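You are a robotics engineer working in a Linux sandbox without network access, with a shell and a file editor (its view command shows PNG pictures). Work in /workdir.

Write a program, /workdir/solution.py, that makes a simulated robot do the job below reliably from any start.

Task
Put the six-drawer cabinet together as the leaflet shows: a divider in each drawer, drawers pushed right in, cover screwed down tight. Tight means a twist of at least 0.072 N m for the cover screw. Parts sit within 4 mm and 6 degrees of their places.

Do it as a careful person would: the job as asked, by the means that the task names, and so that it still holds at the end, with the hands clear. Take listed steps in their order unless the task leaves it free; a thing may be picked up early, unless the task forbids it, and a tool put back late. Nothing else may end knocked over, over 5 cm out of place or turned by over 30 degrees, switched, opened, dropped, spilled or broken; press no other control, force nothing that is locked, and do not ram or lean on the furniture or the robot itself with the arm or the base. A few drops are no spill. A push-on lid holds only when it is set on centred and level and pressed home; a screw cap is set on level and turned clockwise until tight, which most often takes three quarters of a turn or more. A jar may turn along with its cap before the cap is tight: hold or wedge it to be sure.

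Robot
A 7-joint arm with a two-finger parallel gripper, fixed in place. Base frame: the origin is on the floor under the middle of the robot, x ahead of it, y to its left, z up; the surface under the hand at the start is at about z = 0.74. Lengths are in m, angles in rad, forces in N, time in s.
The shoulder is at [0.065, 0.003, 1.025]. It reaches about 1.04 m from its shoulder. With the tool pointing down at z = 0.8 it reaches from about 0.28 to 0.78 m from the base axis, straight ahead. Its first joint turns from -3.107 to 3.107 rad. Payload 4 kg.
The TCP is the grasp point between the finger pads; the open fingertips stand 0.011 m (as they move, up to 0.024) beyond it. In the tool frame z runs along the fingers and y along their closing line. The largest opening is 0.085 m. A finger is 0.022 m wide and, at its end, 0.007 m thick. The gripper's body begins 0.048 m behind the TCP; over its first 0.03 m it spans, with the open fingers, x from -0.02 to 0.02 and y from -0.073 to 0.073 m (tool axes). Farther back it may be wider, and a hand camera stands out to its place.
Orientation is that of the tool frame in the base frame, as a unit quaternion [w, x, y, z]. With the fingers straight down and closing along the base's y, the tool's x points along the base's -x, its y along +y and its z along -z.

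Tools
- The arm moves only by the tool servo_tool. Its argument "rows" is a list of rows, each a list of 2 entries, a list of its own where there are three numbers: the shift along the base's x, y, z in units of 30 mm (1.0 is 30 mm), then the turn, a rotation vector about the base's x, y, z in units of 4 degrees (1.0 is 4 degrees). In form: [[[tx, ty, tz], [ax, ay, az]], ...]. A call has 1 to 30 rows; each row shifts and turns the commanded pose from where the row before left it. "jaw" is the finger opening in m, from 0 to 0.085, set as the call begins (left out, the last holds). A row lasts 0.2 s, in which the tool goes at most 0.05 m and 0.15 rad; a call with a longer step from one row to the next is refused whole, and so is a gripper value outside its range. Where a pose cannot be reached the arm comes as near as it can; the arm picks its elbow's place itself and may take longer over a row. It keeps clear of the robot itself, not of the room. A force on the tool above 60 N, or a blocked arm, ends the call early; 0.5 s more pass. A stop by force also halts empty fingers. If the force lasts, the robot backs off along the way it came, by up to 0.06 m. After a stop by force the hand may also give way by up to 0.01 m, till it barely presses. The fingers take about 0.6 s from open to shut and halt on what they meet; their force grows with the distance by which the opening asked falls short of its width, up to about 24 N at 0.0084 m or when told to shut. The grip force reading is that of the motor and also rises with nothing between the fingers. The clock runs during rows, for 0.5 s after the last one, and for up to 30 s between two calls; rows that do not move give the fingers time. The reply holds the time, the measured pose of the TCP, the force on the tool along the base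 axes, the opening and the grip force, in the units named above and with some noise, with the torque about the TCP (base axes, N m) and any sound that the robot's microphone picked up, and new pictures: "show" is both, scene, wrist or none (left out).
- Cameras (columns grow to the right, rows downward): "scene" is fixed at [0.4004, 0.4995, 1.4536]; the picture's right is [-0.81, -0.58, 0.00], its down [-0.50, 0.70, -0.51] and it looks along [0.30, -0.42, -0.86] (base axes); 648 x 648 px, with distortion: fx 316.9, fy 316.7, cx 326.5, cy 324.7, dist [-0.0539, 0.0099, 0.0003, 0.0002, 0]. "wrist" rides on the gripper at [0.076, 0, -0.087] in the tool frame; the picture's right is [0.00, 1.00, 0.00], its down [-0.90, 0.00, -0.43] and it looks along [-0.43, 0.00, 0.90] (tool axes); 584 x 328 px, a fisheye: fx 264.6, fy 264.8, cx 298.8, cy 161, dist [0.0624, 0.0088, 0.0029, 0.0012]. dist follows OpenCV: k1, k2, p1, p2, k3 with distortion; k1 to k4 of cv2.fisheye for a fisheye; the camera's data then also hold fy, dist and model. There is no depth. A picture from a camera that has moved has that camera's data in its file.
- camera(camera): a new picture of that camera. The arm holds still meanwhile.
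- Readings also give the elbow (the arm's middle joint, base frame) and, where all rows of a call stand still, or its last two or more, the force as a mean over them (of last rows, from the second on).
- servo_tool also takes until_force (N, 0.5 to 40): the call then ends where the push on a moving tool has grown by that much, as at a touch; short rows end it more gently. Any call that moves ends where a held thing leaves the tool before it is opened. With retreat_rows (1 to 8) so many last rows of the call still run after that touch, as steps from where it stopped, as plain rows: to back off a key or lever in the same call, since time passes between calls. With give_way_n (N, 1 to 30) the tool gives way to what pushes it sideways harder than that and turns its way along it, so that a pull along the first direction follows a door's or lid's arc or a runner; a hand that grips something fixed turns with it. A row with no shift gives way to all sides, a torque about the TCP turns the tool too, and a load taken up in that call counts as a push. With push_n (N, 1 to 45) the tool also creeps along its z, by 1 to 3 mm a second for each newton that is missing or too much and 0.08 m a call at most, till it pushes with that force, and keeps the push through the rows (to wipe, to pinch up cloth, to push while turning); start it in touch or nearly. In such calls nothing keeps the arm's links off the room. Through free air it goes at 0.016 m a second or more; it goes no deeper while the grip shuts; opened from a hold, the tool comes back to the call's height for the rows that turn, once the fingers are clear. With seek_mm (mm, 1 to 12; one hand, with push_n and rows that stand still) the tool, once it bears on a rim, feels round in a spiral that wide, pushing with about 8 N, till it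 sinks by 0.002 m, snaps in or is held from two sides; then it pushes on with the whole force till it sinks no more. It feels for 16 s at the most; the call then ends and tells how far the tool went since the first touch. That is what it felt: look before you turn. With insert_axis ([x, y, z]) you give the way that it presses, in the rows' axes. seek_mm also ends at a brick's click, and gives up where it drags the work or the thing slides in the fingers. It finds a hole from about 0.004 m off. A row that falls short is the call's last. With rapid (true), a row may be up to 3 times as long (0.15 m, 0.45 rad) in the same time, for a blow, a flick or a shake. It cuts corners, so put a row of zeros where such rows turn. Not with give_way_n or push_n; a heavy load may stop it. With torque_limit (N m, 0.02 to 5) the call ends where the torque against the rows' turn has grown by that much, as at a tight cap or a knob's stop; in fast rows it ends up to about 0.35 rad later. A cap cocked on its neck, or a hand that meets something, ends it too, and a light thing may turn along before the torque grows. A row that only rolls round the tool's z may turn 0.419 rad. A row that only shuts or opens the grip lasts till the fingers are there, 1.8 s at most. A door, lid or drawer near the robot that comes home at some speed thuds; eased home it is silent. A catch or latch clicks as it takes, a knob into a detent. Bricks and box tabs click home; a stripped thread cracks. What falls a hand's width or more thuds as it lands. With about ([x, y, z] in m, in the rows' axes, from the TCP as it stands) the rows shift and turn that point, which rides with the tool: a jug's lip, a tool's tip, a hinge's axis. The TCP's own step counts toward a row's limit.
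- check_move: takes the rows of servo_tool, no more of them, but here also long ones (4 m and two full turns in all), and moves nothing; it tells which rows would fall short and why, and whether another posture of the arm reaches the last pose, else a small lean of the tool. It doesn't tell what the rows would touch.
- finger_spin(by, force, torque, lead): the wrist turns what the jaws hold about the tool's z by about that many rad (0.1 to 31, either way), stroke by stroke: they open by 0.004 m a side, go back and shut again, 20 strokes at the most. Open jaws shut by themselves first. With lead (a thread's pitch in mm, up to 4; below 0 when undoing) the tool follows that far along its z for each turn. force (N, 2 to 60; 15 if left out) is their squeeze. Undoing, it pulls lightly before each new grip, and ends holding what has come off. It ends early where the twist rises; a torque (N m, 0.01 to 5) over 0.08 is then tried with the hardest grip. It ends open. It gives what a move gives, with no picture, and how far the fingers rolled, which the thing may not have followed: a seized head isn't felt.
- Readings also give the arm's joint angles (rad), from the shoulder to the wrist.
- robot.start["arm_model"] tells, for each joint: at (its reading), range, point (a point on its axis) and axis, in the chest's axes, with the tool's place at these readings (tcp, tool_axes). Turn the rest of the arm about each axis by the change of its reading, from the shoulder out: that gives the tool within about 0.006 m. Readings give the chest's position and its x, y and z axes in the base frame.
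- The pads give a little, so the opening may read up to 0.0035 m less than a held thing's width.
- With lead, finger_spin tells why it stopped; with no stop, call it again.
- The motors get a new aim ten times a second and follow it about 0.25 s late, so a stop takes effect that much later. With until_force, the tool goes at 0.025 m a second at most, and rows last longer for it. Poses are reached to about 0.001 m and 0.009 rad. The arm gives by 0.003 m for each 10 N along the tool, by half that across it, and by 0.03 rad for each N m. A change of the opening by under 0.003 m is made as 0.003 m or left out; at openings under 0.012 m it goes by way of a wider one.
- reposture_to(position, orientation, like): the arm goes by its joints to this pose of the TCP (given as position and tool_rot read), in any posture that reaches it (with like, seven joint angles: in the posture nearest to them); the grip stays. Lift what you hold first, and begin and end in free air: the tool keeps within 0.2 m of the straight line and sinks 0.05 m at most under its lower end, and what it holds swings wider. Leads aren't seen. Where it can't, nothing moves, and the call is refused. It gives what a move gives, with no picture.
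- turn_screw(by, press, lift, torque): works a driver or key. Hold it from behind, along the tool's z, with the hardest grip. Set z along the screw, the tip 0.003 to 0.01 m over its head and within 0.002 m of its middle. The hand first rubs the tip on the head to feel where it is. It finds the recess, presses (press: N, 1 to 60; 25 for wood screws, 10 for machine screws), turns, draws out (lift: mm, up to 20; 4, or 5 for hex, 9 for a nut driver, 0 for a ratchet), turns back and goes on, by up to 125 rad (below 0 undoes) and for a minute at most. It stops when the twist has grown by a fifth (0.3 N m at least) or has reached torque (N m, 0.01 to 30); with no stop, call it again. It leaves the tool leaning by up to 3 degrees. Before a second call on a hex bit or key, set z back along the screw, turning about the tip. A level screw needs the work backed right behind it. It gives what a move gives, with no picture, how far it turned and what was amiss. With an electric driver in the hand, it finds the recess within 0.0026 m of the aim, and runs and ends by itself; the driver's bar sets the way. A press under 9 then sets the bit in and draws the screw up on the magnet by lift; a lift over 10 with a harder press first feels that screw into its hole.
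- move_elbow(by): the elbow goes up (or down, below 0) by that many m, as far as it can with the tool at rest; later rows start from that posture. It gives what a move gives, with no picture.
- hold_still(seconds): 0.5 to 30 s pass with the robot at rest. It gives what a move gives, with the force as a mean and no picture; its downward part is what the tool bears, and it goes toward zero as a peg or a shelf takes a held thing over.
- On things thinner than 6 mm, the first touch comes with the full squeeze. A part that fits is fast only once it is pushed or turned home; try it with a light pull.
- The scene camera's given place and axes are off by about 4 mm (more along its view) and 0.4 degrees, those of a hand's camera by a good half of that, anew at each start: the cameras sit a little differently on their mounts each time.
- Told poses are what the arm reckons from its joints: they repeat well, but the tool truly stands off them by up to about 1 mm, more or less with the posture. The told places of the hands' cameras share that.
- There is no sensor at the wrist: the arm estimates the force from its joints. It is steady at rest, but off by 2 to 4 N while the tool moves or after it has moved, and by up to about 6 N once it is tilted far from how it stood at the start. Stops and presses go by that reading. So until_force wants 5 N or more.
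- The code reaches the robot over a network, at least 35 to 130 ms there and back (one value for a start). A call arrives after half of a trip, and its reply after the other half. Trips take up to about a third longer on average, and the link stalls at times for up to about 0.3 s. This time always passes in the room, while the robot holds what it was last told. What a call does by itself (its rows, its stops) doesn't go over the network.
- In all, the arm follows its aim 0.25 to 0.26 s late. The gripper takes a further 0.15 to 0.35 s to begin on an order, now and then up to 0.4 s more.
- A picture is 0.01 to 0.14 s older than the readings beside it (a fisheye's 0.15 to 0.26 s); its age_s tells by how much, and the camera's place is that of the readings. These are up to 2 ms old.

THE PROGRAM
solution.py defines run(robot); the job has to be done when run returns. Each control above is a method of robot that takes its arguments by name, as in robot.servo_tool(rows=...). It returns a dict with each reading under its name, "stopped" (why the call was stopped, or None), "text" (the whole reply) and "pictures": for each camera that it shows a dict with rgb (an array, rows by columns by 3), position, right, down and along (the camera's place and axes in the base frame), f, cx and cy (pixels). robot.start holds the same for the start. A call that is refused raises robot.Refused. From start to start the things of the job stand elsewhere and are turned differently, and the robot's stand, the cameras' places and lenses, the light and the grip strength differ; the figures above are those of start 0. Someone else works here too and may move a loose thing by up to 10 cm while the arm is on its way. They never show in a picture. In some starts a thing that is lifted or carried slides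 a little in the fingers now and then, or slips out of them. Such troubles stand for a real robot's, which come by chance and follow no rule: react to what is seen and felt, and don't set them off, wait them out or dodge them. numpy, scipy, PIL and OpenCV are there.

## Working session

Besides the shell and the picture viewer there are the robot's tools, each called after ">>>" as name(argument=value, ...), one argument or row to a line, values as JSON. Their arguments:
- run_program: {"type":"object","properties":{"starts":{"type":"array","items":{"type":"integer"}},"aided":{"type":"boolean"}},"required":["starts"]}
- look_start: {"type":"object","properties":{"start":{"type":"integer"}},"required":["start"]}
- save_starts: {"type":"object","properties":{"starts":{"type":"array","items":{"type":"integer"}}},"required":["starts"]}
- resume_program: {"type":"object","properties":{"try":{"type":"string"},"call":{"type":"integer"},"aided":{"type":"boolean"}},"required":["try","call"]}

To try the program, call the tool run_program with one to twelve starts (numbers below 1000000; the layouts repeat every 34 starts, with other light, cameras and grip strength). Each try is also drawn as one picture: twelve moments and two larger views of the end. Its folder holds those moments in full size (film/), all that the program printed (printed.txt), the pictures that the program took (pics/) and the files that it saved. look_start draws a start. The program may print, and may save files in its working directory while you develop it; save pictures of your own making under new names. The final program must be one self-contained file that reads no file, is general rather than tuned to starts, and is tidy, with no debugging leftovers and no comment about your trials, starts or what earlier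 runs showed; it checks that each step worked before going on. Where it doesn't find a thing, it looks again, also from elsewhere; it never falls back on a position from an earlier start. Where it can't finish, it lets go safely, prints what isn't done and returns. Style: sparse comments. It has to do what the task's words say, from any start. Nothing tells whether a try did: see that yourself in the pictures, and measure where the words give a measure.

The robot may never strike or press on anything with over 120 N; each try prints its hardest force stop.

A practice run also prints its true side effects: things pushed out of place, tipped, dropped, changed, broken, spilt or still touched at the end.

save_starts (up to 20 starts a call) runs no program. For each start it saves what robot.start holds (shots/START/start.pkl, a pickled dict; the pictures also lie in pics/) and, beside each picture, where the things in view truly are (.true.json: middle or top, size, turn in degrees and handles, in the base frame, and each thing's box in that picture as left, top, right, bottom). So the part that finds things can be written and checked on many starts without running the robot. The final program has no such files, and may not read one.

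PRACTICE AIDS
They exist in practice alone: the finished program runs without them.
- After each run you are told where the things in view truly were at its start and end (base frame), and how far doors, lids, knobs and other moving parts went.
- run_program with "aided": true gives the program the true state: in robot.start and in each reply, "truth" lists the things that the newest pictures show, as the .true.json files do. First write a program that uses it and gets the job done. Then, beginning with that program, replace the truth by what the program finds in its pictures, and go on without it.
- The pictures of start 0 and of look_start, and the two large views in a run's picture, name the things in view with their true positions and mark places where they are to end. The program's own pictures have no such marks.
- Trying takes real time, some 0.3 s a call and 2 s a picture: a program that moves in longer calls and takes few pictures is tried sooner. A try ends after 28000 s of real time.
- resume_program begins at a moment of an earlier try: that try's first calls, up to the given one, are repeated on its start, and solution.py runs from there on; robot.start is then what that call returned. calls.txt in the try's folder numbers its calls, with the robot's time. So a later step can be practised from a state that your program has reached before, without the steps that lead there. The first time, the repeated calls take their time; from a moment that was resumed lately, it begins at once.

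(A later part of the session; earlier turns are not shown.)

```bash
cd /workdir && cat src/f_cell.py
```

```text
# ---------------------------------------------------------------- looking, taking and putting

class Mishap(Exception):
    """A step did not go as meant."""


class Slid(Mishap):
    """A part is not held as planned, but nothing else is amiss."""


def handful(ways, count, *ranks):
    """The cheapest ways whose grips suit a stance of each rank: so many, no two of one sort, or else all."""
    sorts = {}
    for way in sorted(ways, key=lambda way: way[0]):
        sort = way[1].sort if count else way[1]
        if sort not in sorts and all(any(way[1].suits(stance, 0) for stance in stances) for stances in ranks):
            sorts[sort] = way
    return list(sorts.values())[:count]


class Bench:
    """The arm with its camera, and what is known of the things on the table."""

    def __init__(self, robot):
        self.robot, self.arm = robot, Arm(robot)
        self.mount, self.height = MOUNT, 0.74
        self.tone, self.plan, self.room, self.clutter, self.fixtures = None, None, None, None, None
        self.offsets = itertools.cycle((0, 9, -9))
        self.frame, rack, stand = Part('frame'), Part('rack'), Part('stand')
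        self.kit = [self.frame, Part('cover')] + [Part(colour + ' drawer') for colour in ('blue', 'yellow') for _ in BAYS]
        self.kit += [rack, stand, Part('shelf'), Part('back panel', shift(z=0.005), stand)]
        self.kit += [Part('divider', shift(0, y * MM, 0.005), rack) for y in SLOTS]
        self.parts, self.worked = [], np.zeros((0, 1, 2), np.int32)
        self.held, self.hold, self.grip, self.span, self.origin = None, None, None, None, None

    def named(self, name):
        return [part for part in self.parts if part.name == name]

    def near(self, part):
        return [other for other in self.parts if other is not part and np.linalg.norm(other.centre - part.centre) < 0.3]

    def move(self, *goals, **options):
        arrived = self.arm.move(*goals, **options)
        part = self.held
        if part:
            part.move_to(self.arm.tool @ self.hold)
            if self.arm.width < 0.4 * self.span:
                self.held = None
                self.lose(part, 'has slipped out')
        return arrived

    def lose(self, part, why):
        part.rest_on(None)
        part.fallen = True
        raise Mishap('the %s %s' % (part.name, why))

    def go(self, *goals, **options):
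        if not self.move(*goals, **options):
            why = self.arm.stopped
            self.move(*self.arm.way_back(), pace=0.02)
            raise Mishap('the arm was stopped: %s' % why)

    def look(self, *goals, **options):
        self.go(*goals, rest=2, show='wrist', **options)
        return self.view()

    def view(self):
        return View(self.arm.reply, self.mount)

    def route(self, goal):
        """A way over everything on the table; a held part goes no higher than that needs."""
        if not self.held:
            return self.arm.route(goal, lambda T: self.height + 0.22 - T[2, 3])
        points = np.r_[hand(self.grip.width)[1][::5], apply(self.hold, self.held.shape.points[::5])]
        top = max(apply(part.pose, part.shape.corners)[:, 2].max() for part in self.parts if part is not self.held)

        def rise(T):
            need = max(top, self.height + 0.09) + 0.022 - apply(T, points)[:, 2].min()
            while self.clutter.query(apply(shift(z=max(0, need)) @ T, points), distance_upper_bound=0.02)[0].min() < 1:
                need = max(0, need) + 0.02
            return need

        return self.arm.route(goal, rise)

    def camera_at(self, at, yaw, pitch):
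        R = turn(z=yaw) @ turn(y=pitch * DEG) @ DOWN
        return self.arm.within_reach(pose(at - R[:3, :3] @ MOUNT[:3, 3]) @ R)

    def eye_on(self, point, distance, swing=0, pitch=20, above=-8):
        """The tool's pose that shows a point so many degrees above the picture's middle; swing turns it from the easiest side."""
        yaw = np.pi + self.arm.kin.polar(point)[1] + swing * DEG
        along = (turn(z=yaw) @ turn(y=(pitch + above) * DEG) @ DOWN @ MOUNT)[:3, 2]
        T = self.camera_at(point - distance * along, yaw, pitch)
        return T if pitch <= 0 or self.arm.kin.strain(T) < 0.9 else self.eye_on(point, distance, swing, pitch - 5, above)

    def scan(self):
        """Pictures of the whole table from high up, each time from other places."""
        views, offset = [], next(self.offsets)
        for bearing, radius, pitch in [(-35, 0.54, 30), (-10, 0.58, 35), (15, 0.58, 35), (38, 0.6, 37), (60, 0.54, 28),
                                       (65, 0.38, 16), (35, 0.48, 22), (20, 0.36, 15), (0, 0.48, 22), (-25, 0.38, 16)]:
            bearing = (bearing + offset) * DEG
            at = np.r_[self.arm.kin.shoulder[:2] + radius * np.array([np.cos(bearing), np.sin(bearing)]), self.height + 0.4]
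            goal = self.camera_at(at, np.pi + bearing, pitch)
            if not views:
                self.straighten(goal)
            views.append(self.look(goal, jaw=0.085))
        if self.tone is None:
            self.tone = table_tone(views)
        self.plan = Plan(views, self.height, self.tone)

    def straighten(self, goal):
        """Goes to a high pose and brings the elbow up there."""
        if self.arm.tool[2, 3] < self.height + 0.28:
            self.go(*self.route(goal))
        if np.abs(self.arm.joints - self.arm.kin.joints(self.arm.tool))[[0, 2]].max() > 0.5:
            self.arm.reposture(goal)

    def spot(self, shape, T, doubt):
        """Fits a standing shape to the pictures of the plan that show most of it; gives its pose and a score."""
        corners = apply(T, shape.corners)
        views = sorted(self.plan.views, key=lambda view: (-view.shows(corners, self.parts).sum(), gap(view.camera, T)[0]))
        T, share, _ = fit(shape, T, views[:4], doubt, others=self.parts)
        return T, share * min(1, 0.3 + self.plan.bare_round(shape, T))

    def find(self, part):
        """Looks in the plan for a part, with what it bears: first where it was, then wherever its colours show."""
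        kind, shape = part.kind, part.whole()
        size, middle = kind.foot[:2, 1] - kind.foot[:2, 0], kind.foot[:2].mean(1)
        T, score = self.spot(shape, part.pose, slack(5, 5, 0, rz=3)) if part.pose[2, 3] else (None, 0)
        if score < 0.42:
            for place in self.plan.oblongs({rider.kind.colour for rider in part.family()}, kind.levels, size, 6):
                if any(other.shape.covers(apply(inv(other.pose), place[None, :3, 3]))[0] for other in self.parts):
                    continue
                for along, half in itertools.product((0, -0.022, 0.022), [np.eye(4)] + [ABOUT] * (kind.shape is RACK)):
                    if score < 0.52 or half is ABOUT and not along:
                        guess = place @ half @ shift(*np.eye(2)[size.argmax()] * along - middle)
                        T, score = max((T, score), self.spot(shape, guess, slack(14, 14, 0, rz=8)), key=lambda r: r[1])
                if score > 0.52:
                    break
            if score > 0.3 and not kind.even and kind.shape is not RACK and facing(shape, T, self.plan.views, self.parts) < 0:
                T = T @ ABOUT
        if score > 0.33:
            part.move_to(T)
            self.parts += part.family()
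        return score

    def examine(self, part, spot, far_views=()):
        """Looks closely for a part that may lie anyhow near a spot; tells whether it is there."""
        self.parts = [other for other in self.parts if other not in part.family()]
        views = self.eyes_on(spot, 0.13 + np.linalg.norm(part.shape.high - part.shape.low) * 0.8, 4)
        T, merit = locate(part, views, list(far_views), spot, self.height, self.tone, self.parts)
        if merit < 0.5:
            return False
        centre = pose(apply(T, part.shape.centre))
        level = nudge(T, np.r_[0, 0, 0, np.cross(T[:3, :3] @ np.round(T[2, :3]), UP)], centre)
        level = shift(z=self.height - apply(level, part.shape.corners)[:, 2].min()) @ level
        part.fallen = True
        if np.abs(T[2, :3]).max() > 0.98 and np.abs(apply(level - T, part.shape.corners)).max() < 2 * MM:
            T = fit(part.shape, level, views, slack(1.5, 1.5, 0, rz=2), centre, self.parts)[0]
            part.fallen = bool(part.kind.holder) or T[2, 2] < 0.9
        for holder in self.named(part.kind.holder):
            along = apply(inv(holder.pose), centre[:3, 3])[0]
            for seat in (holder.pose @ shift(along) @ seat for seat in SEATS[holder.name]):
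                if abs(along) < 0.02 and part.shape.apart(seat, T) < 0.004:
                    T, part.fallen = seat, False
                    part.rest_on(holder)
        part.move_to(T)
        self.parts += part.family()
        return True

    def hunt(self, part):
        self.parts = [other for other in self.parts if other not in part.family()]
        self.clutter = self.plan.clutter(self.parts)
        spots = list(self.plan.strays(part, self.parts, self.fixtures or cKDTree([UP]), self.workplace(0.14))[:3])
        if part.fallen:
            spots.insert(1, np.r_[part.centre[:2], self.height + 0.03])
        return any(self.examine(part, spot, self.plan.views) for spot in spots)

    def workplace(self, margin):
        """The cells within the margin of the area where parts have stood."""
        for part in self.parts:
            corners = (apply(part.pose, part.shape.corners)[:, :2] - GRID[0, 0]) / CELL
            self.worked = cv2.convexHull(np.concatenate([self.worked, np.int32(corners[:, None, ::-1])]))
        if not len(self.worked):
            raise Mishap('no part is to be seen')
        outside = cv2.fillConvexPoly(np.ones(GRID.shape[:2], np.uint8), self.worked, 0)
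        return cv2.distanceTransform(outside, cv2.DIST_L2, 5) < margin / CELL

    def survey(self):
        """Locates all parts anew, and calibrates the camera on them whenever the frame has a new place."""
        self.scan()
        fallen = [part for part in self.kit if part.fallen]
        standing = [part for part in self.kit if not part.base and not part.fallen]
        self.parts = [part for part in self.parts if part.root() not in fallen]
        fallen = [part for part in fallen if self.hunt(part)]
        before, self.parts = self.frame.pose, [part for root in fallen for part in root.family()]
        for part in standing:
            self.find(part)
        if self.frame in self.parts and gap(before, self.frame.pose)[0] > 0.01:
            close = [self.look(*self.route(self.eye_on(self.frame.centre, 0.27, swing, pitch)))
                     for swing, pitch in ((-110, 10), (-40, 25), (40, 25), (110, 10))]
            self.mount, self.height = calibrate(self.plan.views + close, self.parts, self.mount, self.height)
            for part in self.parts:
                if part.shape in (FRAME, DRAWER) and part in standing:
                    if facing(part.whole(), part.pose, close + self.plan.views * (part is not self.frame), self.near(part)) < 0:
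                        part.move_to(part.pose @ ABOUT)
            self.plan = Plan(self.plan.views, self.height, self.tone)
            for part in standing:
                if part not in self.parts:
                    self.find(part)
        self.room = ndimage.binary_dilation(self.plan.top, iterations=10) & self.workplace(0.25) | self.workplace(0.1)
        self.room |= np.linalg.norm(GRID - self.arm.kin.shoulder[:2], axis=2) < 0.4
        for part in standing:
            if part not in self.parts and part.kind.grips:
                self.hunt(part)
        self.clutter = self.plan.clutter(self.parts)
        self.fixtures = self.fixtures or self.clutter

    def clash(self, T, width, part=None):
        """How much the hand at this pose would run into parts other than this one, or into space not seen to be free."""
        points = apply(T, hand(width)[1])
        hits, close = sum((contacts(other.shape, inv(other.pose) @ T, width, (-0.8 * MM, 2.5 * MM)) for other in self.parts
                           if other is not part and np.linalg.norm(other.centre - T[:3, 3]) < 0.4), np.zeros(2))
        hits += np.sum((points[:, 2] < self.height - MM) | ~self.room[cells_under(points)])
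        unknown = np.sum(self.clutter.query(points, distance_upper_bound=0.012)[0] < 1)
        return 3 * (hits > 0) + 0.05 * hits + 0.5 * (close > 0) + min(0.02 * close, 0.5) + 0.7 * (unknown > 0) + 0.02 * unknown

    def strain(self, T):
        return max(self.arm.kin.strain(T), self.arm.kin.strain(shift(z=0.06) @ T))

    def eyes_on(self, point, distance, count=2):
        """Clear pictures of a point from different sides, as near as there is room."""
        options, chosen = [], []
        for far, swing, pitch in itertools.product((0, 0.04, 0.08, 0.13), range(-135, 136, 45), (-35, -12, 10)):
            T = self.eye_on(point, distance + far, swing, pitch, 9)
            eye = apply(T, self.mount[:3, 3])
            hidden = any(hides(part.shape.boxes, apply(inv(part.pose), eye), apply(inv(part.pose), [point + 0.005 * UP]))[0]
                         for part in self.parts if part.shape is not SCREW)
            clash = self.clash(shift(z=-0.015) @ T, 0.05)
            cost = 10 * far + 2 * self.arm.kin.strain(T) ** 2 + 2 * hidden + 2 * clash
            if self.arm.kin.strain(T) < 1 and clash < 3:
                options.append((cost + abs(pitch) / 80, unit(eye - point), T))
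        if not options:
            raise Mishap('there is no room to look closely')
        while len(chosen) < count:
            chosen.append(min(options, key=lambda option: option[0]
                              - 3 * min([np.linalg.norm(option[1] - other[1]) for other in chosen], default=0)))
        return [self.look(*self.route(T), jaw=0.05) for T in sorted((option[2] for option in chosen), key=self.arm.kin.winding)]

    def ways_to(self, part, seats):
        """The grips that can bring a part to one of its seats, as (cost, grip, seat)."""
        ways = []
        for grip in part.kind.grips:
            costs = []
            for seat in seats:
                end = seat @ grip.pose
                if part.shape is SCREW:
                    extra = self.clash(end, grip.opening, part)
                else:
                    # From over a side wall the camera would not see into the cabinet.
                    extra = 0.5 * (abs(apply(inv(self.frame.pose) @ end, MOUNT[:3, 3])[0]) > 0.1)
                if self.strain(end) <= 1:
                    costs.append((self.strain(end) + extra + grip.cost + 0.05 * abs(self.arm.kin.joints(end)[6]), grip, seat))
            ways += sorted(costs, key=lambda way: way[0])[:1]
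        return ways

    def choose(self, part, place, ways):
        """The cheapest of the ways for a part that has this pose."""
        options = []
        for cost, grip, end in ways:
            start = place @ grip.pose
            if grip.suits(place, self.height) and self.strain(start) <= 1:
                options.append((cost + self.strain(start) + 0.05 * abs(self.arm.kin.joints(start)[6]), grip, end))
< truncated lines 276-348 >
...lf.go(goal @ shift(z=-0.045), goal @ shift(z=-0.03), pace=0.015)
        if fine:
            view = self.look(goal @ shift(z=-0.006), pace=0.005, until_force=8)
            if part.shape is SCREW:
                self.measure(part.base or part, view, slack(1.5, 1.5, 0.3, rz=2))
            goal = part.pose @ grip.pose
            self.go(shift(z=0.002) @ goal)
            self.arm.settle(shift(z=0.002) @ goal, [fingertip(grip.width) * UP], 0.5 * MM)
            goal = shift(z=goal[2, 3] - self.arm.tool[2, 3]) @ self.arm.aim
        if not self.move(goal, pace=0.002 if fine else 0.005, rest=1, until_force=8) and gap(goal, self.arm.tool)[0] > 2.5 * MM:
            raise Mishap('the fingers meet something at the %s' % part.name)
        self.arm.open(0, 'wrist')
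        view = self.view()
        self.held, self.hold, self.grip, self.span = part, inv(view.tool) @ part.pose, grip, self.arm.width
        self.hold[1, 3] = inv(grip.pose)[1, 3]
        # A screw that is merely to be moved may swing round as the fingers shut.
        least = 0.003 if part.shape is SCREW and grip.sort else max(0.5 * grip.width, grip.width - 0.004)
        try:
            if not least < self.span < grip.width + 0.002:
                raise Mishap('the fingers have missed the %s' % part.name)
            self.measure_held(view, False)
        except Mishap as mishap:
            self.release(part.base)
            part.misses += 1
            if part.kind.grips:
                self.lose(part, 'is not taken')
            raise mishap
        self.origin = part.base and (part.base, inv(part.base.pose) @ part.pose)
        part.rest_on(None)
        self.go(shift(z=0.035) @ self.arm.aim, pace=0.008)

    def release(self, base):
        self.arm.open(self.grip.opening - 0.003)
        self.held.rest_on(base)
        self.held = None

    def back_off(self, **options):
        return self.look(self.arm.within_reach(self.arm.aim @ shift(z=-0.055)), pace=0.015, **options)

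    def slot_in(self, holder, seat):
        """Lowers the held plate into a slot of its holder, feeling for the slot if it bears on the rim."""
        def over(rise):
            return self.tool_for(holder.pose @ shift(z=rise) @ seat)

        def proud():
            return (self.arm.tool - over(0))[2, 3]

        depth = TOPS[holder.name] - apply(seat, self.held.shape.corners)[:, 2].min()
        for attempt in range(3):
            view = self.look(*([] if attempt else self.route(over(depth + 0.045))), over(depth + 0.045))
            self.measure_held(view, False)
            self.measure(holder, view, slack(7, 7, 0.5, rz=3))
            self.measure(holder, self.look(over(depth + 0.017), pace=0.01), slack(2, 2, 0.5, rz=1))
            self.move(over(depth + 0.007), pace=0.005, until_force=8)
            self.arm.settle(over(depth + 0.007), [self.hold[:3, 3]], 0.4 * MM)
            self.move(shift(z=-depth - 0.008) @ self.arm.aim, pace=0.003, until_force=7)
            if proud() > 0.0025:
                self.move(rest=3, push_n=8, seek_mm=2.5, insert_axis=[0, 0, -1])
            if proud() < 0.7 * depth:
                return
        raise Mishap('the %s does not go into its holder' % self.held.name)

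    def put_back(self):
        """Returns a plate to its holder, where it settles level."""
        part, (holder, seat), self.origin = self.held, self.origin, None
        self.slot_in(holder, seat)
        self.release(holder)
        part.move_to(holder.pose @ seat)
        self.back_off()

    def lay_down(self):
        """Lowers whatever the hand holds on to bare table, however it is held."""
        part, goal = self.held, self.arm.aim
        for _, place in self.places(part, len(part.kind.stances) - 1):
            T = pose((apply(place, part.shape.centre) - part.centre) * [1, 1, 0]) @ self.arm.aim
            T = shift(z=self.height + MM - apply(T, hand(self.grip.width)[1])[:, 2].min()) @ T
            if self.strain(T) + self.clash(T, self.grip.opening, part) < 0.8:
                goal = T
                self.go(*self.route(goal)[:-1])
                break
        self.move(goal, pace=0.005, until_force=6)
        self.release(None)
        part.fallen = True
        self.back_off()

    def tool_for(self, place):
        return place @ inv(self.hold)

    def insert(self, base, seat, depth):
        """Lowers the held part to a seat (a pose on the base) that it enters from so high up."""
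        def over(rise, x=0.0, y=0.0):
            return self.tool_for(base.pose @ shift(x, y, rise) @ seat)

        def proud():
            return (apply(part.pose, foot) - apply(base.pose @ seat, foot))[:, 2].max()

        part = self.held
        foot = part.shape.corners[np.argsort(apply(seat, part.shape.corners)[:, 2])[:4]]
        clear = max(depth + 0.035, self.height + 0.104 - (base.pose @ seat)[2, 3] if base.root() is self.frame else 0)
        for attempt, (x, y) in enumerate(np.array([(0, 0), (0, 0), (0, 0.7), (1, 0), (-1, 0), (0, -0.7)]) * MM):
            if part.shape is COVER:
                # The cover hides the frame unless it is turned across it.
                across = min((over(clear) @ turn(z=side * np.pi / 2) for side in (-1, 1)), key=lambda T: abs(self.arm.kin.joints(T)[6]))
                view = self.look(*([] if attempt else self.route(across)), across)
            else:
                view = self.look(*([] if attempt else self.route(over(clear))), over(clear))
            self.measure_held(view)
            self.measure(base, view, slack(5, 5, 0.5, rz=3))
            view = self.look(over(clear), over(depth + 0.005), pace=0.01, until_force=8)
            self.measure_held(view, part.shape is PANEL)
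            if part.shape is not COVER:
                self.measure(base, view, slack(2, 2, 0.5, rz=1.5))
            self.go(over(depth + 0.0025, x, y))
            self.arm.settle(over(depth + 0.0025, x, y), apply(self.hold, foot), 0.55 * MM)
            self.move(shift(z=-min(0.0085, depth + 0.004)) @ self.arm.aim, pace=0.002, until_force=6)
            self.measure_held(self.look(), part.shape is PANEL)
            if proud() < depth - 0.0025:
                # Once in, the panel keeps to the lips behind it, clear of the partitions.
                self.move(over(0.0005, x, y + 0.001 * (part.shape is PANEL)), pace=0.004, until_force=7)
                self.measure_held(self.look(), False)
                # A plate may have slid down in the fingers unseen; this deep, it can only stand on the floor.
                if proud() < (0.38 * depth if part.kind.holder else 0.003):
                    return
            self.go(shift(z=max(0, over(depth + 0.005)[2, 3] - self.arm.aim[2, 3])) @ self.arm.aim, pace=0.008)
        raise Mishap('the %s does not go in' % part.name)

    def set_down(self, place):
        self.measure_held(self.look(*self.route(self.tool_for(shift(z=0.05) @ place))))
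        self.go(self.tool_for(shift(z=0.01) @ place), pace=0.005, until_force=8)
        self.move(self.tool_for(shift(z=-0.0005) @ place), pace=0.002, until_force=6)
        part = self.held
        self.release(None)
        part.move_to(place)

    def holder_for(self, part, rank):
        return next(iter(self.named(part.kind.holder)), None) if rank + 1 < len(part.kind.stances) else None

    def free(self, part):
        """The cells of the workplace that nothing but this part takes up."""
        free = np.all([self.plan.share(['table'], [z]) > 0.5 for z in (0.003, 0.009)], 0)
        free |= footprint(part.shape, part.pose, 0.012)
        for other in self.parts:
            if other is not part:
                free &= ~footprint(other.shape, other.pose, 0.004)
        return free & (self.workplace(0.02) & self.plan.top | self.workplace(0.15) & ndimage.binary_erosion(self.plan.top, iterations=10))

    def places(self, part, rank):
        """Free places for a part in the stances of this rank, each after its distance, the nearest first."""
        holder, stances, found = self.holder_for(part, rank), part.kind.stances[rank], []
        if holder:
            slots = [seat[1, 3] for seat in SEATS[holder.name] if all(gap(holder.pose @ seat, other.pose)[0] > 0.015 for other in holder.load)]
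            return [(0, holder.pose @ shift(0, y, TOPS[holder.name]) @ half @ stance)
                    for y in slots for half in (np.eye(4), ABOUT) for stance in stances]
        free = self.free(part)
        xy = np.stack(np.meshgrid(*[np.arange(-36, 37) * CELL] * 2, indexing='ij'), -1)
        step = 2 if part.shape is FRAME else 5
        for stance, swing in itertools.product(stances, np.arange(-12, 12) * 15 * DEG):
            half = np.abs(apply(stance, part.shape.corners)[:, :2]).max(0) + (0.03 if part.shape is SCREW else 0.012)
            yaw = yaw_of(part.pose @ inv(stance)) + swing
            foot = (np.abs(xy @ turn(z=yaw)[:2, :2]) < half).all(2)
            fits = cv2.filter2D(np.float32(~free), -1, np.float32(foot)) < 0.5
            turned = flat(0, 0, self.height, yaw) @ stance
            found += [(np.linalg.norm(at - part.centre[:2]) + 0.05 * abs(swing), shift(*at) @ turned)
                      for at in GRID[::step, ::step][fits[::step, ::step]]]
        return sorted(found, key=lambda place: place[0])

    def onward(self, part, rank):
        """The ways from the stances of this rank to those of a better one."""
        ends = [place for lower in range(rank) for _, place in self.places(part, lower)[:100]]
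        ways = handful([(grip.cost, grip, None) for grip in pinches(part.kind)], None if part.kind.holder else 60,
                       part.kind.stances[rank], sum(part.kind.stances[:rank], []))
        strains = [min([self.strain(end @ grip.pose) for end in ends if grip.suits(end, self.height)], default=9)
                   for _, grip, _ in ways]
        return handful([(way[0] + strain, way[1], None) for way, strain in zip(ways, strains) if strain <= 1], 60)

    def fetch(self, part, effort):
        """Moves a part to the best stance that one grip can give it, at a place from where going on takes little effort."""
        starts = [self.choose(part, part.pose, [(grip.cost, grip, None)]) for grip in pinches(part.kind)]
        starts = [(cost + 0.3 * part.tries.count(grip.sort), grip, None) for cost, grip, _ in starts if cost < 3]
        for rank, stances in enumerate(part.kind.stances):
            usable, best = handful(starts, None if self.holder_for(part, rank) else 8, stances), (9, None, None)
            ways = self.onward(part, rank) if rank and usable else None
            for far, place in self.places(part, rank)[:4000] if usable else ():
                if 3 * far + usable[0][0] + 0.3 + 0.5 * bool(rank) > best[0]:
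                    break
                cost, grip, _ = self.choose(part, place, [way for way in usable if way[0] + 3 * far + 0.3 < best[0]])
                if cost < 4 and cost + 3 * far < best[0]:
                    cost += 3 * far + (self.choose(part, place, ways)[0] if rank else effort(place))
                    best = min(best, (cost, grip, place), key=lambda option: option[0])
            if best[1]:
                part.tries.append(best[1].sort)
                return self.transfer(part, rank, *best[1:])
        if part.kind.grips and not part.base and apply(part.pose, part.shape.corners)[:, 2].min() < self.height + 0.008:
            self.drag(part)
        self.lose(part, 'cannot be taken')

    def drag(self, part):
        """Puts the shut fingers on a part that no grip suits and draws it toward open table."""
        def hindrance(step):
            points = np.concatenate([apply(part.pose, part.shape.skin[::3]) + t * step for t in (0.3, 0.6, 1)])
            hits = sum(inside(other.shape.boxes, apply(inv(other.pose), points), -MM) for other in self.near(part))
            hits = np.mean(hits + (self.clutter.query(points, distance_upper_bound=0.008)[0] < 1))
            end = part.centre + step
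            return 20 * hits - 10 * room[cells_under(end[None])][0] + 10 * max(0.08, abs(self.arm.kin.polar(end)[0] - 0.5))

        room = cv2.distanceTransform(np.uint8(self.free(part)), cv2.DIST_L2, 5) * CELL
        steps = [0.06 * np.array([np.cos(angle), np.sin(angle), 0]) for angle in np.arange(16) * np.pi / 8]
        steps = sorted(((hindrance(step) + 0.3 * part.tries.count(i), i, step) for i, step in enumerate(steps)), key=lambda way: way[0])
        bearing, options = self.arm.kin.polar(part.centre)[1], []
        for at in apply(part.pose, np.r_[[part.shape.centre], part.shape.boxes.mean(2)]):
            column = np.r_[at[:2], self.height] + np.arange(0, 0.2, MM)[:, None] * UP
            top = column[inside(part.shape.boxes, apply(inv(part.pose), column), 0.004)][-1] - 0.004 * UP
            for (cost, i, step), swing, lean in itertools.product(steps[:3], range(-90, 91, 45), (0, 20, 40)):
                T = flat(*top, bearing) @ turn(y=-lean * DEG) @ turn(z=np.pi + swing * DEG) @ DOWN @ shift(z=-fingertip(0))
                clash = max(self.clash(shift(*offset) @ T, 0, part) for offset in (0.03 * UP, 0.002 * UP, 0.002 * UP + step))
                if clash < 3 and self.strain(T) < 1:
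                    options.append((cost + clash + self.strain(T) + lean / 80 + 20 * np.linalg.norm((at - part.centre)[:2]), i, step, T))
        if options:
            _, i, step, T = min(options, key=lambda option: option[0])
            part.tries.append(i)
            self.go(*self.route(shift(z=0.03) @ T), jaw=0)
            self.move(shift(z=-0.004) @ T, pace=0.003, until_force=6)
            self.move(shift(*step) @ self.arm.aim, pace=0.003, push_n=8, insert_axis=[0, 0, -1])
            self.move(self.arm.within_reach(shift(z=0.04) @ self.arm.tool), pace=0.01)
            part.move_to(shift(*step) @ part.pose)

    def transfer(self, part, rank, grip, place):
        holder = self.holder_for(part, rank)
        self.take(part, grip)
        if holder:
            seat = inv(holder.pose) @ place
            self.slot_in(holder, seat)
            self.release(None if rank else holder)
        else:
            self.set_down(place)
        part.fallen = bool(rank)
        view = self.back_off(jaw=grip.opening)
        if rank:
            if not self.examine(part, part.centre):
                self.lose(part, 'is not where it was put')
        elif holder:
            part.move_to(holder.pose @ shift(0, apply(seat, part.shape.centre)[1], 0.005))
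        else:
            self.measure(part, view, slack(4, 4, 0.5, rz=3))

    def tidy(self, part):
        """Brings a fallen part back to its proper stance."""
        ways = [(grip.cost, grip, None) for grip in part.kind.grips]
        for _ in range(5):
            if part.fallen:
                self.fetch(part, lambda place: 0 if part.kind.holder else self.choose(part, place, ways)[0])
        if part.fallen:
            raise Mishap('the %s cannot be set upright' % part.name)
```

```bash
cd /workdir && sed -n 274,352p src/f_cell.py
```

```text
            if grip.suits(place, self.height) and self.strain(start) <= 1:
                options.append((cost + self.strain(start) + 0.05 * abs(self.arm.kin.joints(start)[6]), grip, end))
        best = np.inf, None, None
        for cost, grip, end in sorted(options, key=lambda option: option[0]):
            if cost < best[0]:
                start = place @ grip.pose
                cost += max(self.clash(T, grip.opening, part) for T in (start, start @ shift(z=-0.055), shift(z=0.05) @ start))
                best = min(best, (cost, grip, end), key=lambda option: option[0])
        return best

    def measure(self, part, view, doubt):
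        """Fits a standing part to a picture, first as one with all that it is joined to."""
        root = part.root()
        others = [other for other in self.near(root) if other.root() is not root]
        if root.shape is SCREW and root.pose[2, 2] < 0.5 and doubt[0] > 2 * MM:
            doubt = slack(1.5, 1.5, 0, rz=3)
            guesses = root.pose, lying_screw([view], np.r_[root.centre[:2], root.pose[2, 3] - LYING[2, 3]])[0]
            root.move_to(max(guesses, key=lambda T: fit(SCREW, T, [view], doubt, pose(apply(T, SCREW.centre)), others)[1]))
        T, share, count = fit(root.whole(), root.pose, [view], doubt, pose(root.centre), others)
        if share < 0.35 or count < 12:
            root.misses += 1
            if root.misses % 2 == 0 and (root.kind.grips or root.shape is STAND and root.load):
                self.lose((root.load or [root])[0], 'is not where it was')
            raise Mishap('the %s is not where it was' % root.name)
        root.move_to(T)
        if root.load:
            self.refine(part, view, slack(1, 1, 0, rz=0.7))

    def refine(self, part, view, doubt):
        T, share, count = fit(part.shape, part.pose, [view], doubt, others=self.near(part))
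        if share > 0.4 and count > 15:
            part.move_to(T)
        return share

    def measure_held(self, view, ends=True):
        part, grip = self.held, self.grip
        pivot, edge_on = view.tool @ shift(z=fingertip(grip.width) - 0.008), part.kind.holder and grip.width < 0.004
        if grip.sort and (edge_on or part.shape is SCREW):
            return
        if edge_on or part.shape is SCREW:
            doubt = slack(0, 1, 0, 0.3, 0, 0.8) if edge_on else slack(1.5, 0.7, 0.5, 1.5, 3)
            T, share, count = fit(part.shape, view.tool @ self.hold, [view], doubt, pivot, self.near(part))
        else:
            T, share, count = fit_held(part.shape, view.tool @ self.hold, view, pivot, self.near(part))
        if share < 0.3 and count > 12:
            raise Mishap('the %s is not in the hand as meant' % part.name)
        if edge_on and ends and abs(plate_end(part, T, view, self.tone)) > 2 * MM:
            raise Slid('the %s has slid in the fingers' % part.name)
        self.hold = inv(view.tool) @ T
        part.move_to(T)

    def sight(self, part, grip):
        """Goes over a part and makes sure of its pose from there."""
        aside = 0.03 if part.kind.holder and part.base else 0
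        if aside and part.shape is PANEL:
            views = self.eyes_on(part.centre, 0.22, 3)
            self.measure(part.base, views[-1], slack(7, 7, 0.5, rz=3))
            part.move_to(fit(PANEL, part.pose, views, slack(12, 1, 0, 1.5, 0, 1), others=self.near(part))[0])
        view = self.look(*self.route(self.arm.within_reach(part.pose @ grip.pose @ shift(0, aside, -0.055))), jaw=grip.opening)
        if part.fallen:
            self.refine(part, view, slack(0.5, 0.5, 0.5, 0.3, 0.3, 0.3))
            return
        self.measure(part.base or part, view, slack(7, 7, 0.5, rz=3))
        if part.base and self.refine(part, view, slack(8 if part.shape is DIVIDER else 1, 1.2, 0, rz=1.5)) < 0.4:
            self.lose(part, 'is not in its holder')
        if not part.kind.even and facing(part.shape, part.pose, [view], self.near(part)) < -0.1:
            part.move_to(part.pose @ ABOUT)
            raise Slid('the %s faces the other way' % part.name)

    def take(self, part, grip):
        self.sight(part, grip)
        if self.choose(part, part.pose, [(0, grip, None)])[0] >= 3:
            raise Slid('the %s has come to lie awkwardly' % part.name)
        goal, fine = part.pose @ grip.pose, part.shape is SCREW or part.fallen
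        self.go(goal @ shift(z=-0.045), goal @ shift(z=-0.03), pace=0.015)
        if fine:
            view = self.look(goal @ shift(z=-0.006), pace=0.005, until_force=8)
            if part.shape is SCREW:
                self.measure(part.base or part, view, slack(1.5, 1.5, 0.3, rz=2))
```

```bash
cd /workdir && cat src/g_job.py
```

```text
# ---------------------------------------------------------------- the job

class Job(Bench):
    def __init__(self, robot):
        super().__init__(robot)
        self.step, self.due, self.hauls = 'finding the parts', None, 0
        self.screw, self.tight, self.blanks = Part('screw'), [], []

    def recover(self, trouble):
        """Frees the hand, finds out how things stand, and sets fallen parts right."""
        if self.held and self.held.kind.holder and self.origin:
            self.put_back()
        elif self.held:
            self.lay_down()
        elif self.arm.tool[2, 3] < self.height + 0.15:
            self.move(self.arm.within_reach(self.arm.aim @ shift(z=-0.04)), pace=0.01)
        for screw in self.named('screw'):
            if not screw.fitted:
                screw.rest_on(None)
                self.parts.remove(screw)
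        if not isinstance(trouble, Slid):
            self.survey()
        if self.due:
            self.adopt(*self.due)
        for part in sorted(self.parts, key=lambda part: -part.centre[2]):
            self.tidy(part)

    def adopt(self, part, base, seat):
        """Counts a part as fitted if it has dropped right into the seat that it was bound for."""
        place = base.pose @ seat
        if part.fallen and {part, base} <= set(self.parts) and part.shape.apart(place, part.pose) < 0.0028:
            if part.kind.holder or any(gap(place @ half, part.pose)[1] < 0.1 for half in (np.eye(4), ABOUT)[:1 + part.kind.even]):
                part.fallen = False
                part.move_to(place)
                part.rest_on(base)

    def roomy(self, place, spare):
        """Whether the arm reaches all over the frame at this place."""
        points = apply(place, np.array([(-94, 0, 160), (94, 0, 160), (-57, -54, 145), (57, -54, 145), (-22, 52, 175), (22, 52, 175)]) * MM)
        return all(self.arm.kin.spare(tool_pose(p, 0)) > spare and self.arm.kin.polar(p)[0] > 0.24 + spare for p in points)

    def bring_frame(self):
        """Moves the empty frame nearer if the arm would not reach all over it."""
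        if self.hauls < 3 and not self.frame.load and not self.roomy(self.frame.pose, 0.012):
            self.hauls += 1
            self.fetch(self.frame, lambda place: 0 if self.roomy(place, 0.025) else 1 if self.roomy(place, 0.015) else np.inf)

    def pick(self, loose, base, seats):
        """Takes the handiest of the loose parts so that it can go to one of the seats on the base; gives that seat."""
        ways = self.ways_to(loose[0], [base.pose @ seat for seat in seats])
        ways = [(cost, grip, inv(base.pose) @ end) for cost, grip, end in ways]
        for _ in range(3 * bool(ways)):
            cost, grip, seat, part = min(((*self.choose(part, part.pose, ways), part) for part in loose),
                                         key=lambda option: (option[0], self.arm.kin.polar(option[3].centre)[0]))
            if cost < 3:
                self.take(part, grip)
                return seat
            if part.shape is not SCREW:
                self.survey()
            least = min([way[0] for way in ways if way[1].suits(part.kind.stances[0][0], 0)], default=0)
            self.fetch(part, lambda place: 3 * (self.choose(part, place, ways)[0] - least))
        raise Mishap('the %s cannot be taken' % loose[0].name)

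    def install(self, name, base, meant, depth, push=0):
        for part in base.load:
            if part.name == name and gap(base.pose @ meant, part.pose)[0] < 0.025:
                return part
        self.step = 'fitting a %s into the %s' % (name, base.name)
        loose = [part for part in self.named(name) if not part.fitted]
        if not loose or base not in self.parts:
            raise Mishap('no %s is to be seen' % (base.name if loose else name))
        self.bring_frame()
        seat = self.pick(loose, base, [meant] + [meant @ ABOUT] * KINDS[name].even)
        part = self.held
        self.due = (part, base, shift(y=push) @ meant) if part.shape is not COVER else None
        self.insert(base, seat, depth)
        if push:
            self.move(self.tool_for(base.pose @ shift(y=push, z=0.0005) @ seat), pace=0.002, rest=1, until_force=6)
        self.release(base)
        part.move_to(base.pose @ shift(y=push) @ meant)
        view = self.look(shift(z=0.05) @ self.arm.aim, pace=0.015)
        self.measure(base, view, slack(2, 2, 0.5, rz=1.5))
        if self.refine(part, view, slack(1.5, 3, 0, rz=1.5)) < 0.35:
            self.lose(part, 'does not sit right')
        return part

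    def fill(self, name, base, floor):
        """Fits a row of drawers, each right back to the panel, and then their dividers."""
        y = DRAWER_HOME - (inv(self.frame.pose) @ base.pose)[1, 3]
        drawers = [self.install(name, base, shift(x, y - 0.0042, floor), 0.034, 0.0042) for x in BAYS]
        for drawer in drawers:
            self.install('divider', drawer, shift(z=0.0033), 0.0287)
        return drawers

    def push_in(self, drawer):
        """Pushes a drawer in by its knob with shut fingers."""
        home = inv(self.frame.pose) @ drawer.pose
        start, home[1, 3] = home[1, 3], DRAWER_HOME + 0.001
        ways = [(abs(lean) / 50, Grip(shift(0, -0.063, 0.006) @ turn(x=lean * DEG) @ shift(y=-0.011) @ flat(0, 0, 0, yaw * DEG) @ DOWN, 0, 0), None)
                for lean in (0, 10, 20, 30) for yaw in (90, 270)]
        cost, grip, _ = self.choose(drawer, self.frame.pose @ shift(y=start - home[1, 3] - 0.008) @ home, ways)
        if cost < 3:
            before, goal = (self.frame.pose @ shift(y=y) @ home @ grip.pose for y in (start - home[1, 3] - 0.008, 0))
            self.go(*self.route(before @ shift(z=-0.055)), jaw=0)
            self.go(before, pace=0.005, until_force=8)
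            self.move(goal, pace=0.002, rest=1, until_force=7)
            self.go(before, before @ shift(z=-0.055), pace=0.01)

    def inspect(self, drawers):
        """Looks a row over before it is covered: dividers in place, drawers right in."""
        for _ in range(3):
            views = self.eyes_on(drawers[1].centre, 0.22)
            self.measure(self.frame, views[-1], slack(5, 5, 0.5, rz=3))
            for drawer in drawers:
                for part, doubt in [(drawer, slack(1.5, 12, 0, rz=2))] + [(part, slack(1, 1, 0, rz=1)) for part in drawer.load]:
                    T, share, _ = fit(part.shape, part.pose, views, doubt, others=self.near(part))
                    if share < 0.35:
                        self.lose(part, 'is out of its place')
                    part.move_to(T)
            out = [drawer for drawer in drawers if (inv(self.frame.pose) @ drawer.pose)[1, 3] < DRAWER_HOME - 0.002]
            if not out:
                return
            for drawer in out:
                self.push_in(drawer)
        raise Mishap('a drawer does not go right in')

    def find_screw(self):
        """The pose of a loose screw and its holder: one that stands in the rack, or else one that lies somewhere."""
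        for rack in self.named('rack'):
            views = self.eyes_on(apply(rack.pose, (0, 0.127, 0.02)), 0.18)
            self.measure(rack, views[-1], slack(5, 5, 0.5, rz=3))
            for x in (-0.018, 0.018):
                T, share, _ = fit(SCREW, rack.pose @ shift(x, 0.127, 0.0062), views, slack(1.5, 1.5, 0))
                top = apply(T, [(0.002 * np.cos(a), 0.002 * np.sin(a), 0.0175) for a in range(6)])
                if share > 0.35 and np.mean([view.colours(top, self.tone) != COLOURS.index('wood') for view in views]) > 0.7:
                    return T, rack
        self.survey()
        taken = np.any([footprint(part.shape, part.pose, 0.003) for part in self.parts], 0)
        specks = self.plan.specks('table', 0, taken | ~self.workplace(0.16))
        for part in self.parts:
            if part.name in TOPS:
                z = part.pose[2, 3] + TOPS[part.name] - self.height
                plain = footprint(part.shape, part.pose)
                if part.shape is COVER:
                    plain = footprint(Shape([[-86, 86, -54, 54, 0, 9]]), part.pose) & ~footprint(Shape([[-58, 58, -12, 12, 0, 9]]), part.pose)
                specks += [(0.6 * clarity, spot) for clarity, spot in self.plan.specks(part.kind.colour, z, ~plain)]
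        for _, spot in sorted(specks, key=lambda speck: -speck[0] / (1 + sum(np.linalg.norm(speck[1] - old) < 0.01 for old in self.blanks)))[:6]:
            T = screw_near(self.eyes_on(spot, 0.16), spot, self.tone, self.parts)
            if T is not None:
                return T, None
            self.blanks.append(spot)
        raise Mishap('no screw is to be seen')

    def feel_in(self, cover, seat):
        """Taps the held screw on the cover till its tip sinks into the hole."""
        def over(rise, x=0.0, y=0.0):
            return self.tool_for(cover.pose @ shift(x, y, rise) @ seat)

        screw = self.held
        view = self.look(*self.route(over(0.03)))
        self.measure_held(view)
        self.measure(cover, view, slack(5, 5, 0.5, rz=3))
        # The first tap, beside the hole, tells how far the tip stands out.
        offsets = [(0, 7), (0, 0), (0, 0)] + [0.4 * np.sqrt(i) * np.array([np.cos(2.4 * i), np.sin(2.4 * i)]) for i in range(16)]
        rise = 0.006
        for tap, (x, y) in enumerate(np.array(offsets) * MM):
            aim = over(rise, x, y) if rise > 0 else over(rise, x / 2, y / 2)
            self.go(shift(z=max(0, aim[2, 3] - self.arm.aim[2, 3])) @ self.arm.aim, aim, pace=0.005)
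            if tap:
                self.arm.settle(aim, [self.hold[:3, 3]], 0.3 * MM)
            self.move(shift(z=-rise - 0.0085) @ self.arm.aim, pace=0.001, until_force=5)
            sunk = (cover.pose @ seat)[2, 3] - screw.pose[2, 3]
            if not tap and abs(sunk) > 0.005:
                raise Mishap('the screw has shifted in the fingers')
            if sunk > 0.0053:
                return
            # Part way down, the tip stands on the frame beside the thread.
            rise = -0.0025 if tap and sunk > 0.0028 else 0.0016
            if rise > 0 and (not tap or abs(sunk) > 0.001):
                view = self.look()
                self.measure(cover, view, slack(2, 2, 0.3, rz=1))
                sight = screw.pose[:3, 3] - view.camera[:3, 3]
                T = pose(sight * sunk / sight[2]) @ screw.pose
                T, share, _ = fit(SCREW, T, [view], slack(2.5, 1, 0, 1.5, 5), flat(*T[:3, 3], np.arctan2(sight[1], sight[0])))
                if share < 0.3:
                    raise Mishap('the screw has shifted in the fingers')
                self.hold = inv(view.tool) @ T
        raise Mishap('the screw does not go in')

    def over_hole(self, cover, hole, rise, swing):
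        at = apply(cover.pose, hole[:3, 3])
        return tool_pose(at + rise * UP, np.pi + self.arm.kin.polar(at)[1] + swing * DEG)

    def head_height(self, cover, hole, swings):
        """How high a screw's head tops the cover at this hole, seen from these sides; None if there is none."""
        views = []
        for swing in swings:
            goal = self.arm.within_reach(self.over_hole(cover, hole, 0.045, swing))
            view = self.look(*(self.route(goal) if gap(goal, self.arm.aim)[0] > 0.05 else [goal]), jaw=0.03)
            self.measure(cover, view, slack(3, 3, 0.3, rz=1.5))
            view.camera, view.tool = inv(cover.pose @ hole) @ view.camera, inv(cover.pose @ hole) @ view.tool
            views.append(view)
        T, share, _ = fit(HEAD, shift(z=0.007), views, slack(1.5, 1.5, 5))
        return T[2, 3] if share > 0.45 else None

    def spin(self, cover, hole, rise, **how):
        """Turns the screw with the fingertips so high over the cover; tells whether its twist stopped them."""
        goal = self.over_hole(cover, hole, rise + fingertip(0.0085), -60)
        self.go(shift(z=0.012) @ goal, jaw=0.02)
        self.go(shift(z=0.002) @ goal, pace=0.003, until_force=8)
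        self.arm.settle(shift(z=0.002) @ goal, [fingertip(0.0085) * UP], 0.35 * MM)
        self.move(shift(z=goal[2, 3] - self.arm.tool[2, 3]) @ self.arm.aim, pace=0.001, until_force=6)
        stop = self.arm.note(self.robot.finger_spin(**how))['stopped'] or ''
        self.go(shift(z=0.015) @ self.arm.aim, pace=0.008, jaw=0.02)
        if 'nothing' in stop:
            raise Mishap('the fingers have missed the screw')
        return 'twist' in stop or 'too hard' in stop

    def tighten(self, screw, cover, hole):
        """Spins the screw down till its head bears on the cover and the hardest grip has twice failed to turn it on."""
        firm = 0
        for _ in range(14):
            height = self.head_height(cover, hole, (80, -80)) or self.head_height(cover, hole, (-40, 30, 110))
            if not height:
                self.lose(screw, 'does not stand in its hole')
            if height > 0.0065:
                self.spin(cover, hole, height - 0.005, by=15, lead=0.7, torque=0.1)
            else:
                stuck = self.spin(cover, hole, 0.0005, by=15 if height > 0.0037 else 7, lead=0.05, torque=0.2, force=60)
                firm += height < (0.005 if stuck else 0.0037)
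            if firm == 2:
                return
        raise Mishap('the screw does not get tight')

    def screw_in(self, cover, hole):
        self.step = 'screwing the cover down'
        screw = next((part for part in cover.load if gap(part.pose, cover.pose @ hole)[0] < 0.025), None)
        if not screw:
            screw, (place, holder) = self.screw, self.find_screw()
            screw.pose, screw.fallen = place, False
            screw.rest_on(holder)
            self.parts.append(screw)
            self.feel_in(cover, self.pick([screw], cover, [hole @ turn(z=yaw * DEG) for yaw in range(0, 360, 20)]))
            self.release(cover)
            screw.pose, self.screw = cover.pose @ hole @ shift(z=-0.009), Part('screw')
            self.go(shift(z=0.02) @ self.arm.aim, pace=0.008)
        if screw not in self.tight:
            self.tighten(screw, cover, hole)
            self.tight.append(screw)

    def assemble(self):
        """Does the leaflet's steps in their order, passing over those that are done."""
        self.install('back panel', self.frame, shift(0, 0.0515, 0.0156), 0.0724)
        base, floor = self.frame, 0.0156
        for drawer, lid, seat, depth in [('blue drawer', 'shelf', shift(0, -0.0025, 0.0498), 0.0382),
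                                         ('yellow drawer', 'cover', shift(z=0.086), 0.004)]:
            if not any(part.fitted for part in self.named(lid)):
                self.inspect(self.fill(drawer, base, floor))
            base, floor = self.install(lid, self.frame, seat, depth), 0.0035
        holes = [shift(x, 0, 0.007) for x in (-0.094, 0.094)]
        for hole in sorted(holes, key=lambda hole: -self.arm.kin.polar((base.pose @ hole)[:3, 3])[0]):
            self.screw_in(base, hole)

    def work(self):
        """Assembles, putting things right after each mishap, for as long as it gets on; gives the mishap that ended it."""
        trouble, most, patience = None, -1, 0
        while True:
            try:
                self.recover(trouble)
                return self.assemble()
            except Exception as mishap:
                trouble = mishap.with_traceback(None)
            done = sum(part.fitted for part in self.parts) + len(self.tight)
            most, patience = (done, 10) if done > most else (most, patience - 1)
            if not patience:
                return trouble

    def withdraw(self):
        """Lets go of anything still held and takes the hand clear."""
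        for step in (lambda: self.held and self.lay_down(),
                     lambda: self.go(*self.route(self.eye_on(np.r_[0.45, 0, self.height], 0.45))[:-1], jaw=0.05)):
            try:
                step()
            except (Mishap, self.robot.Refused) as mishap:
                print('Could not withdraw in good order: %s.' % mishap)


def run(robot):
    job = Job(robot)
    trouble = job.work()
    job.withdraw()
    if trouble:
        print('Not done: %s and the steps after it; %s.' % (job.step, trouble))
    else:
        print('The cabinet is assembled.')
```

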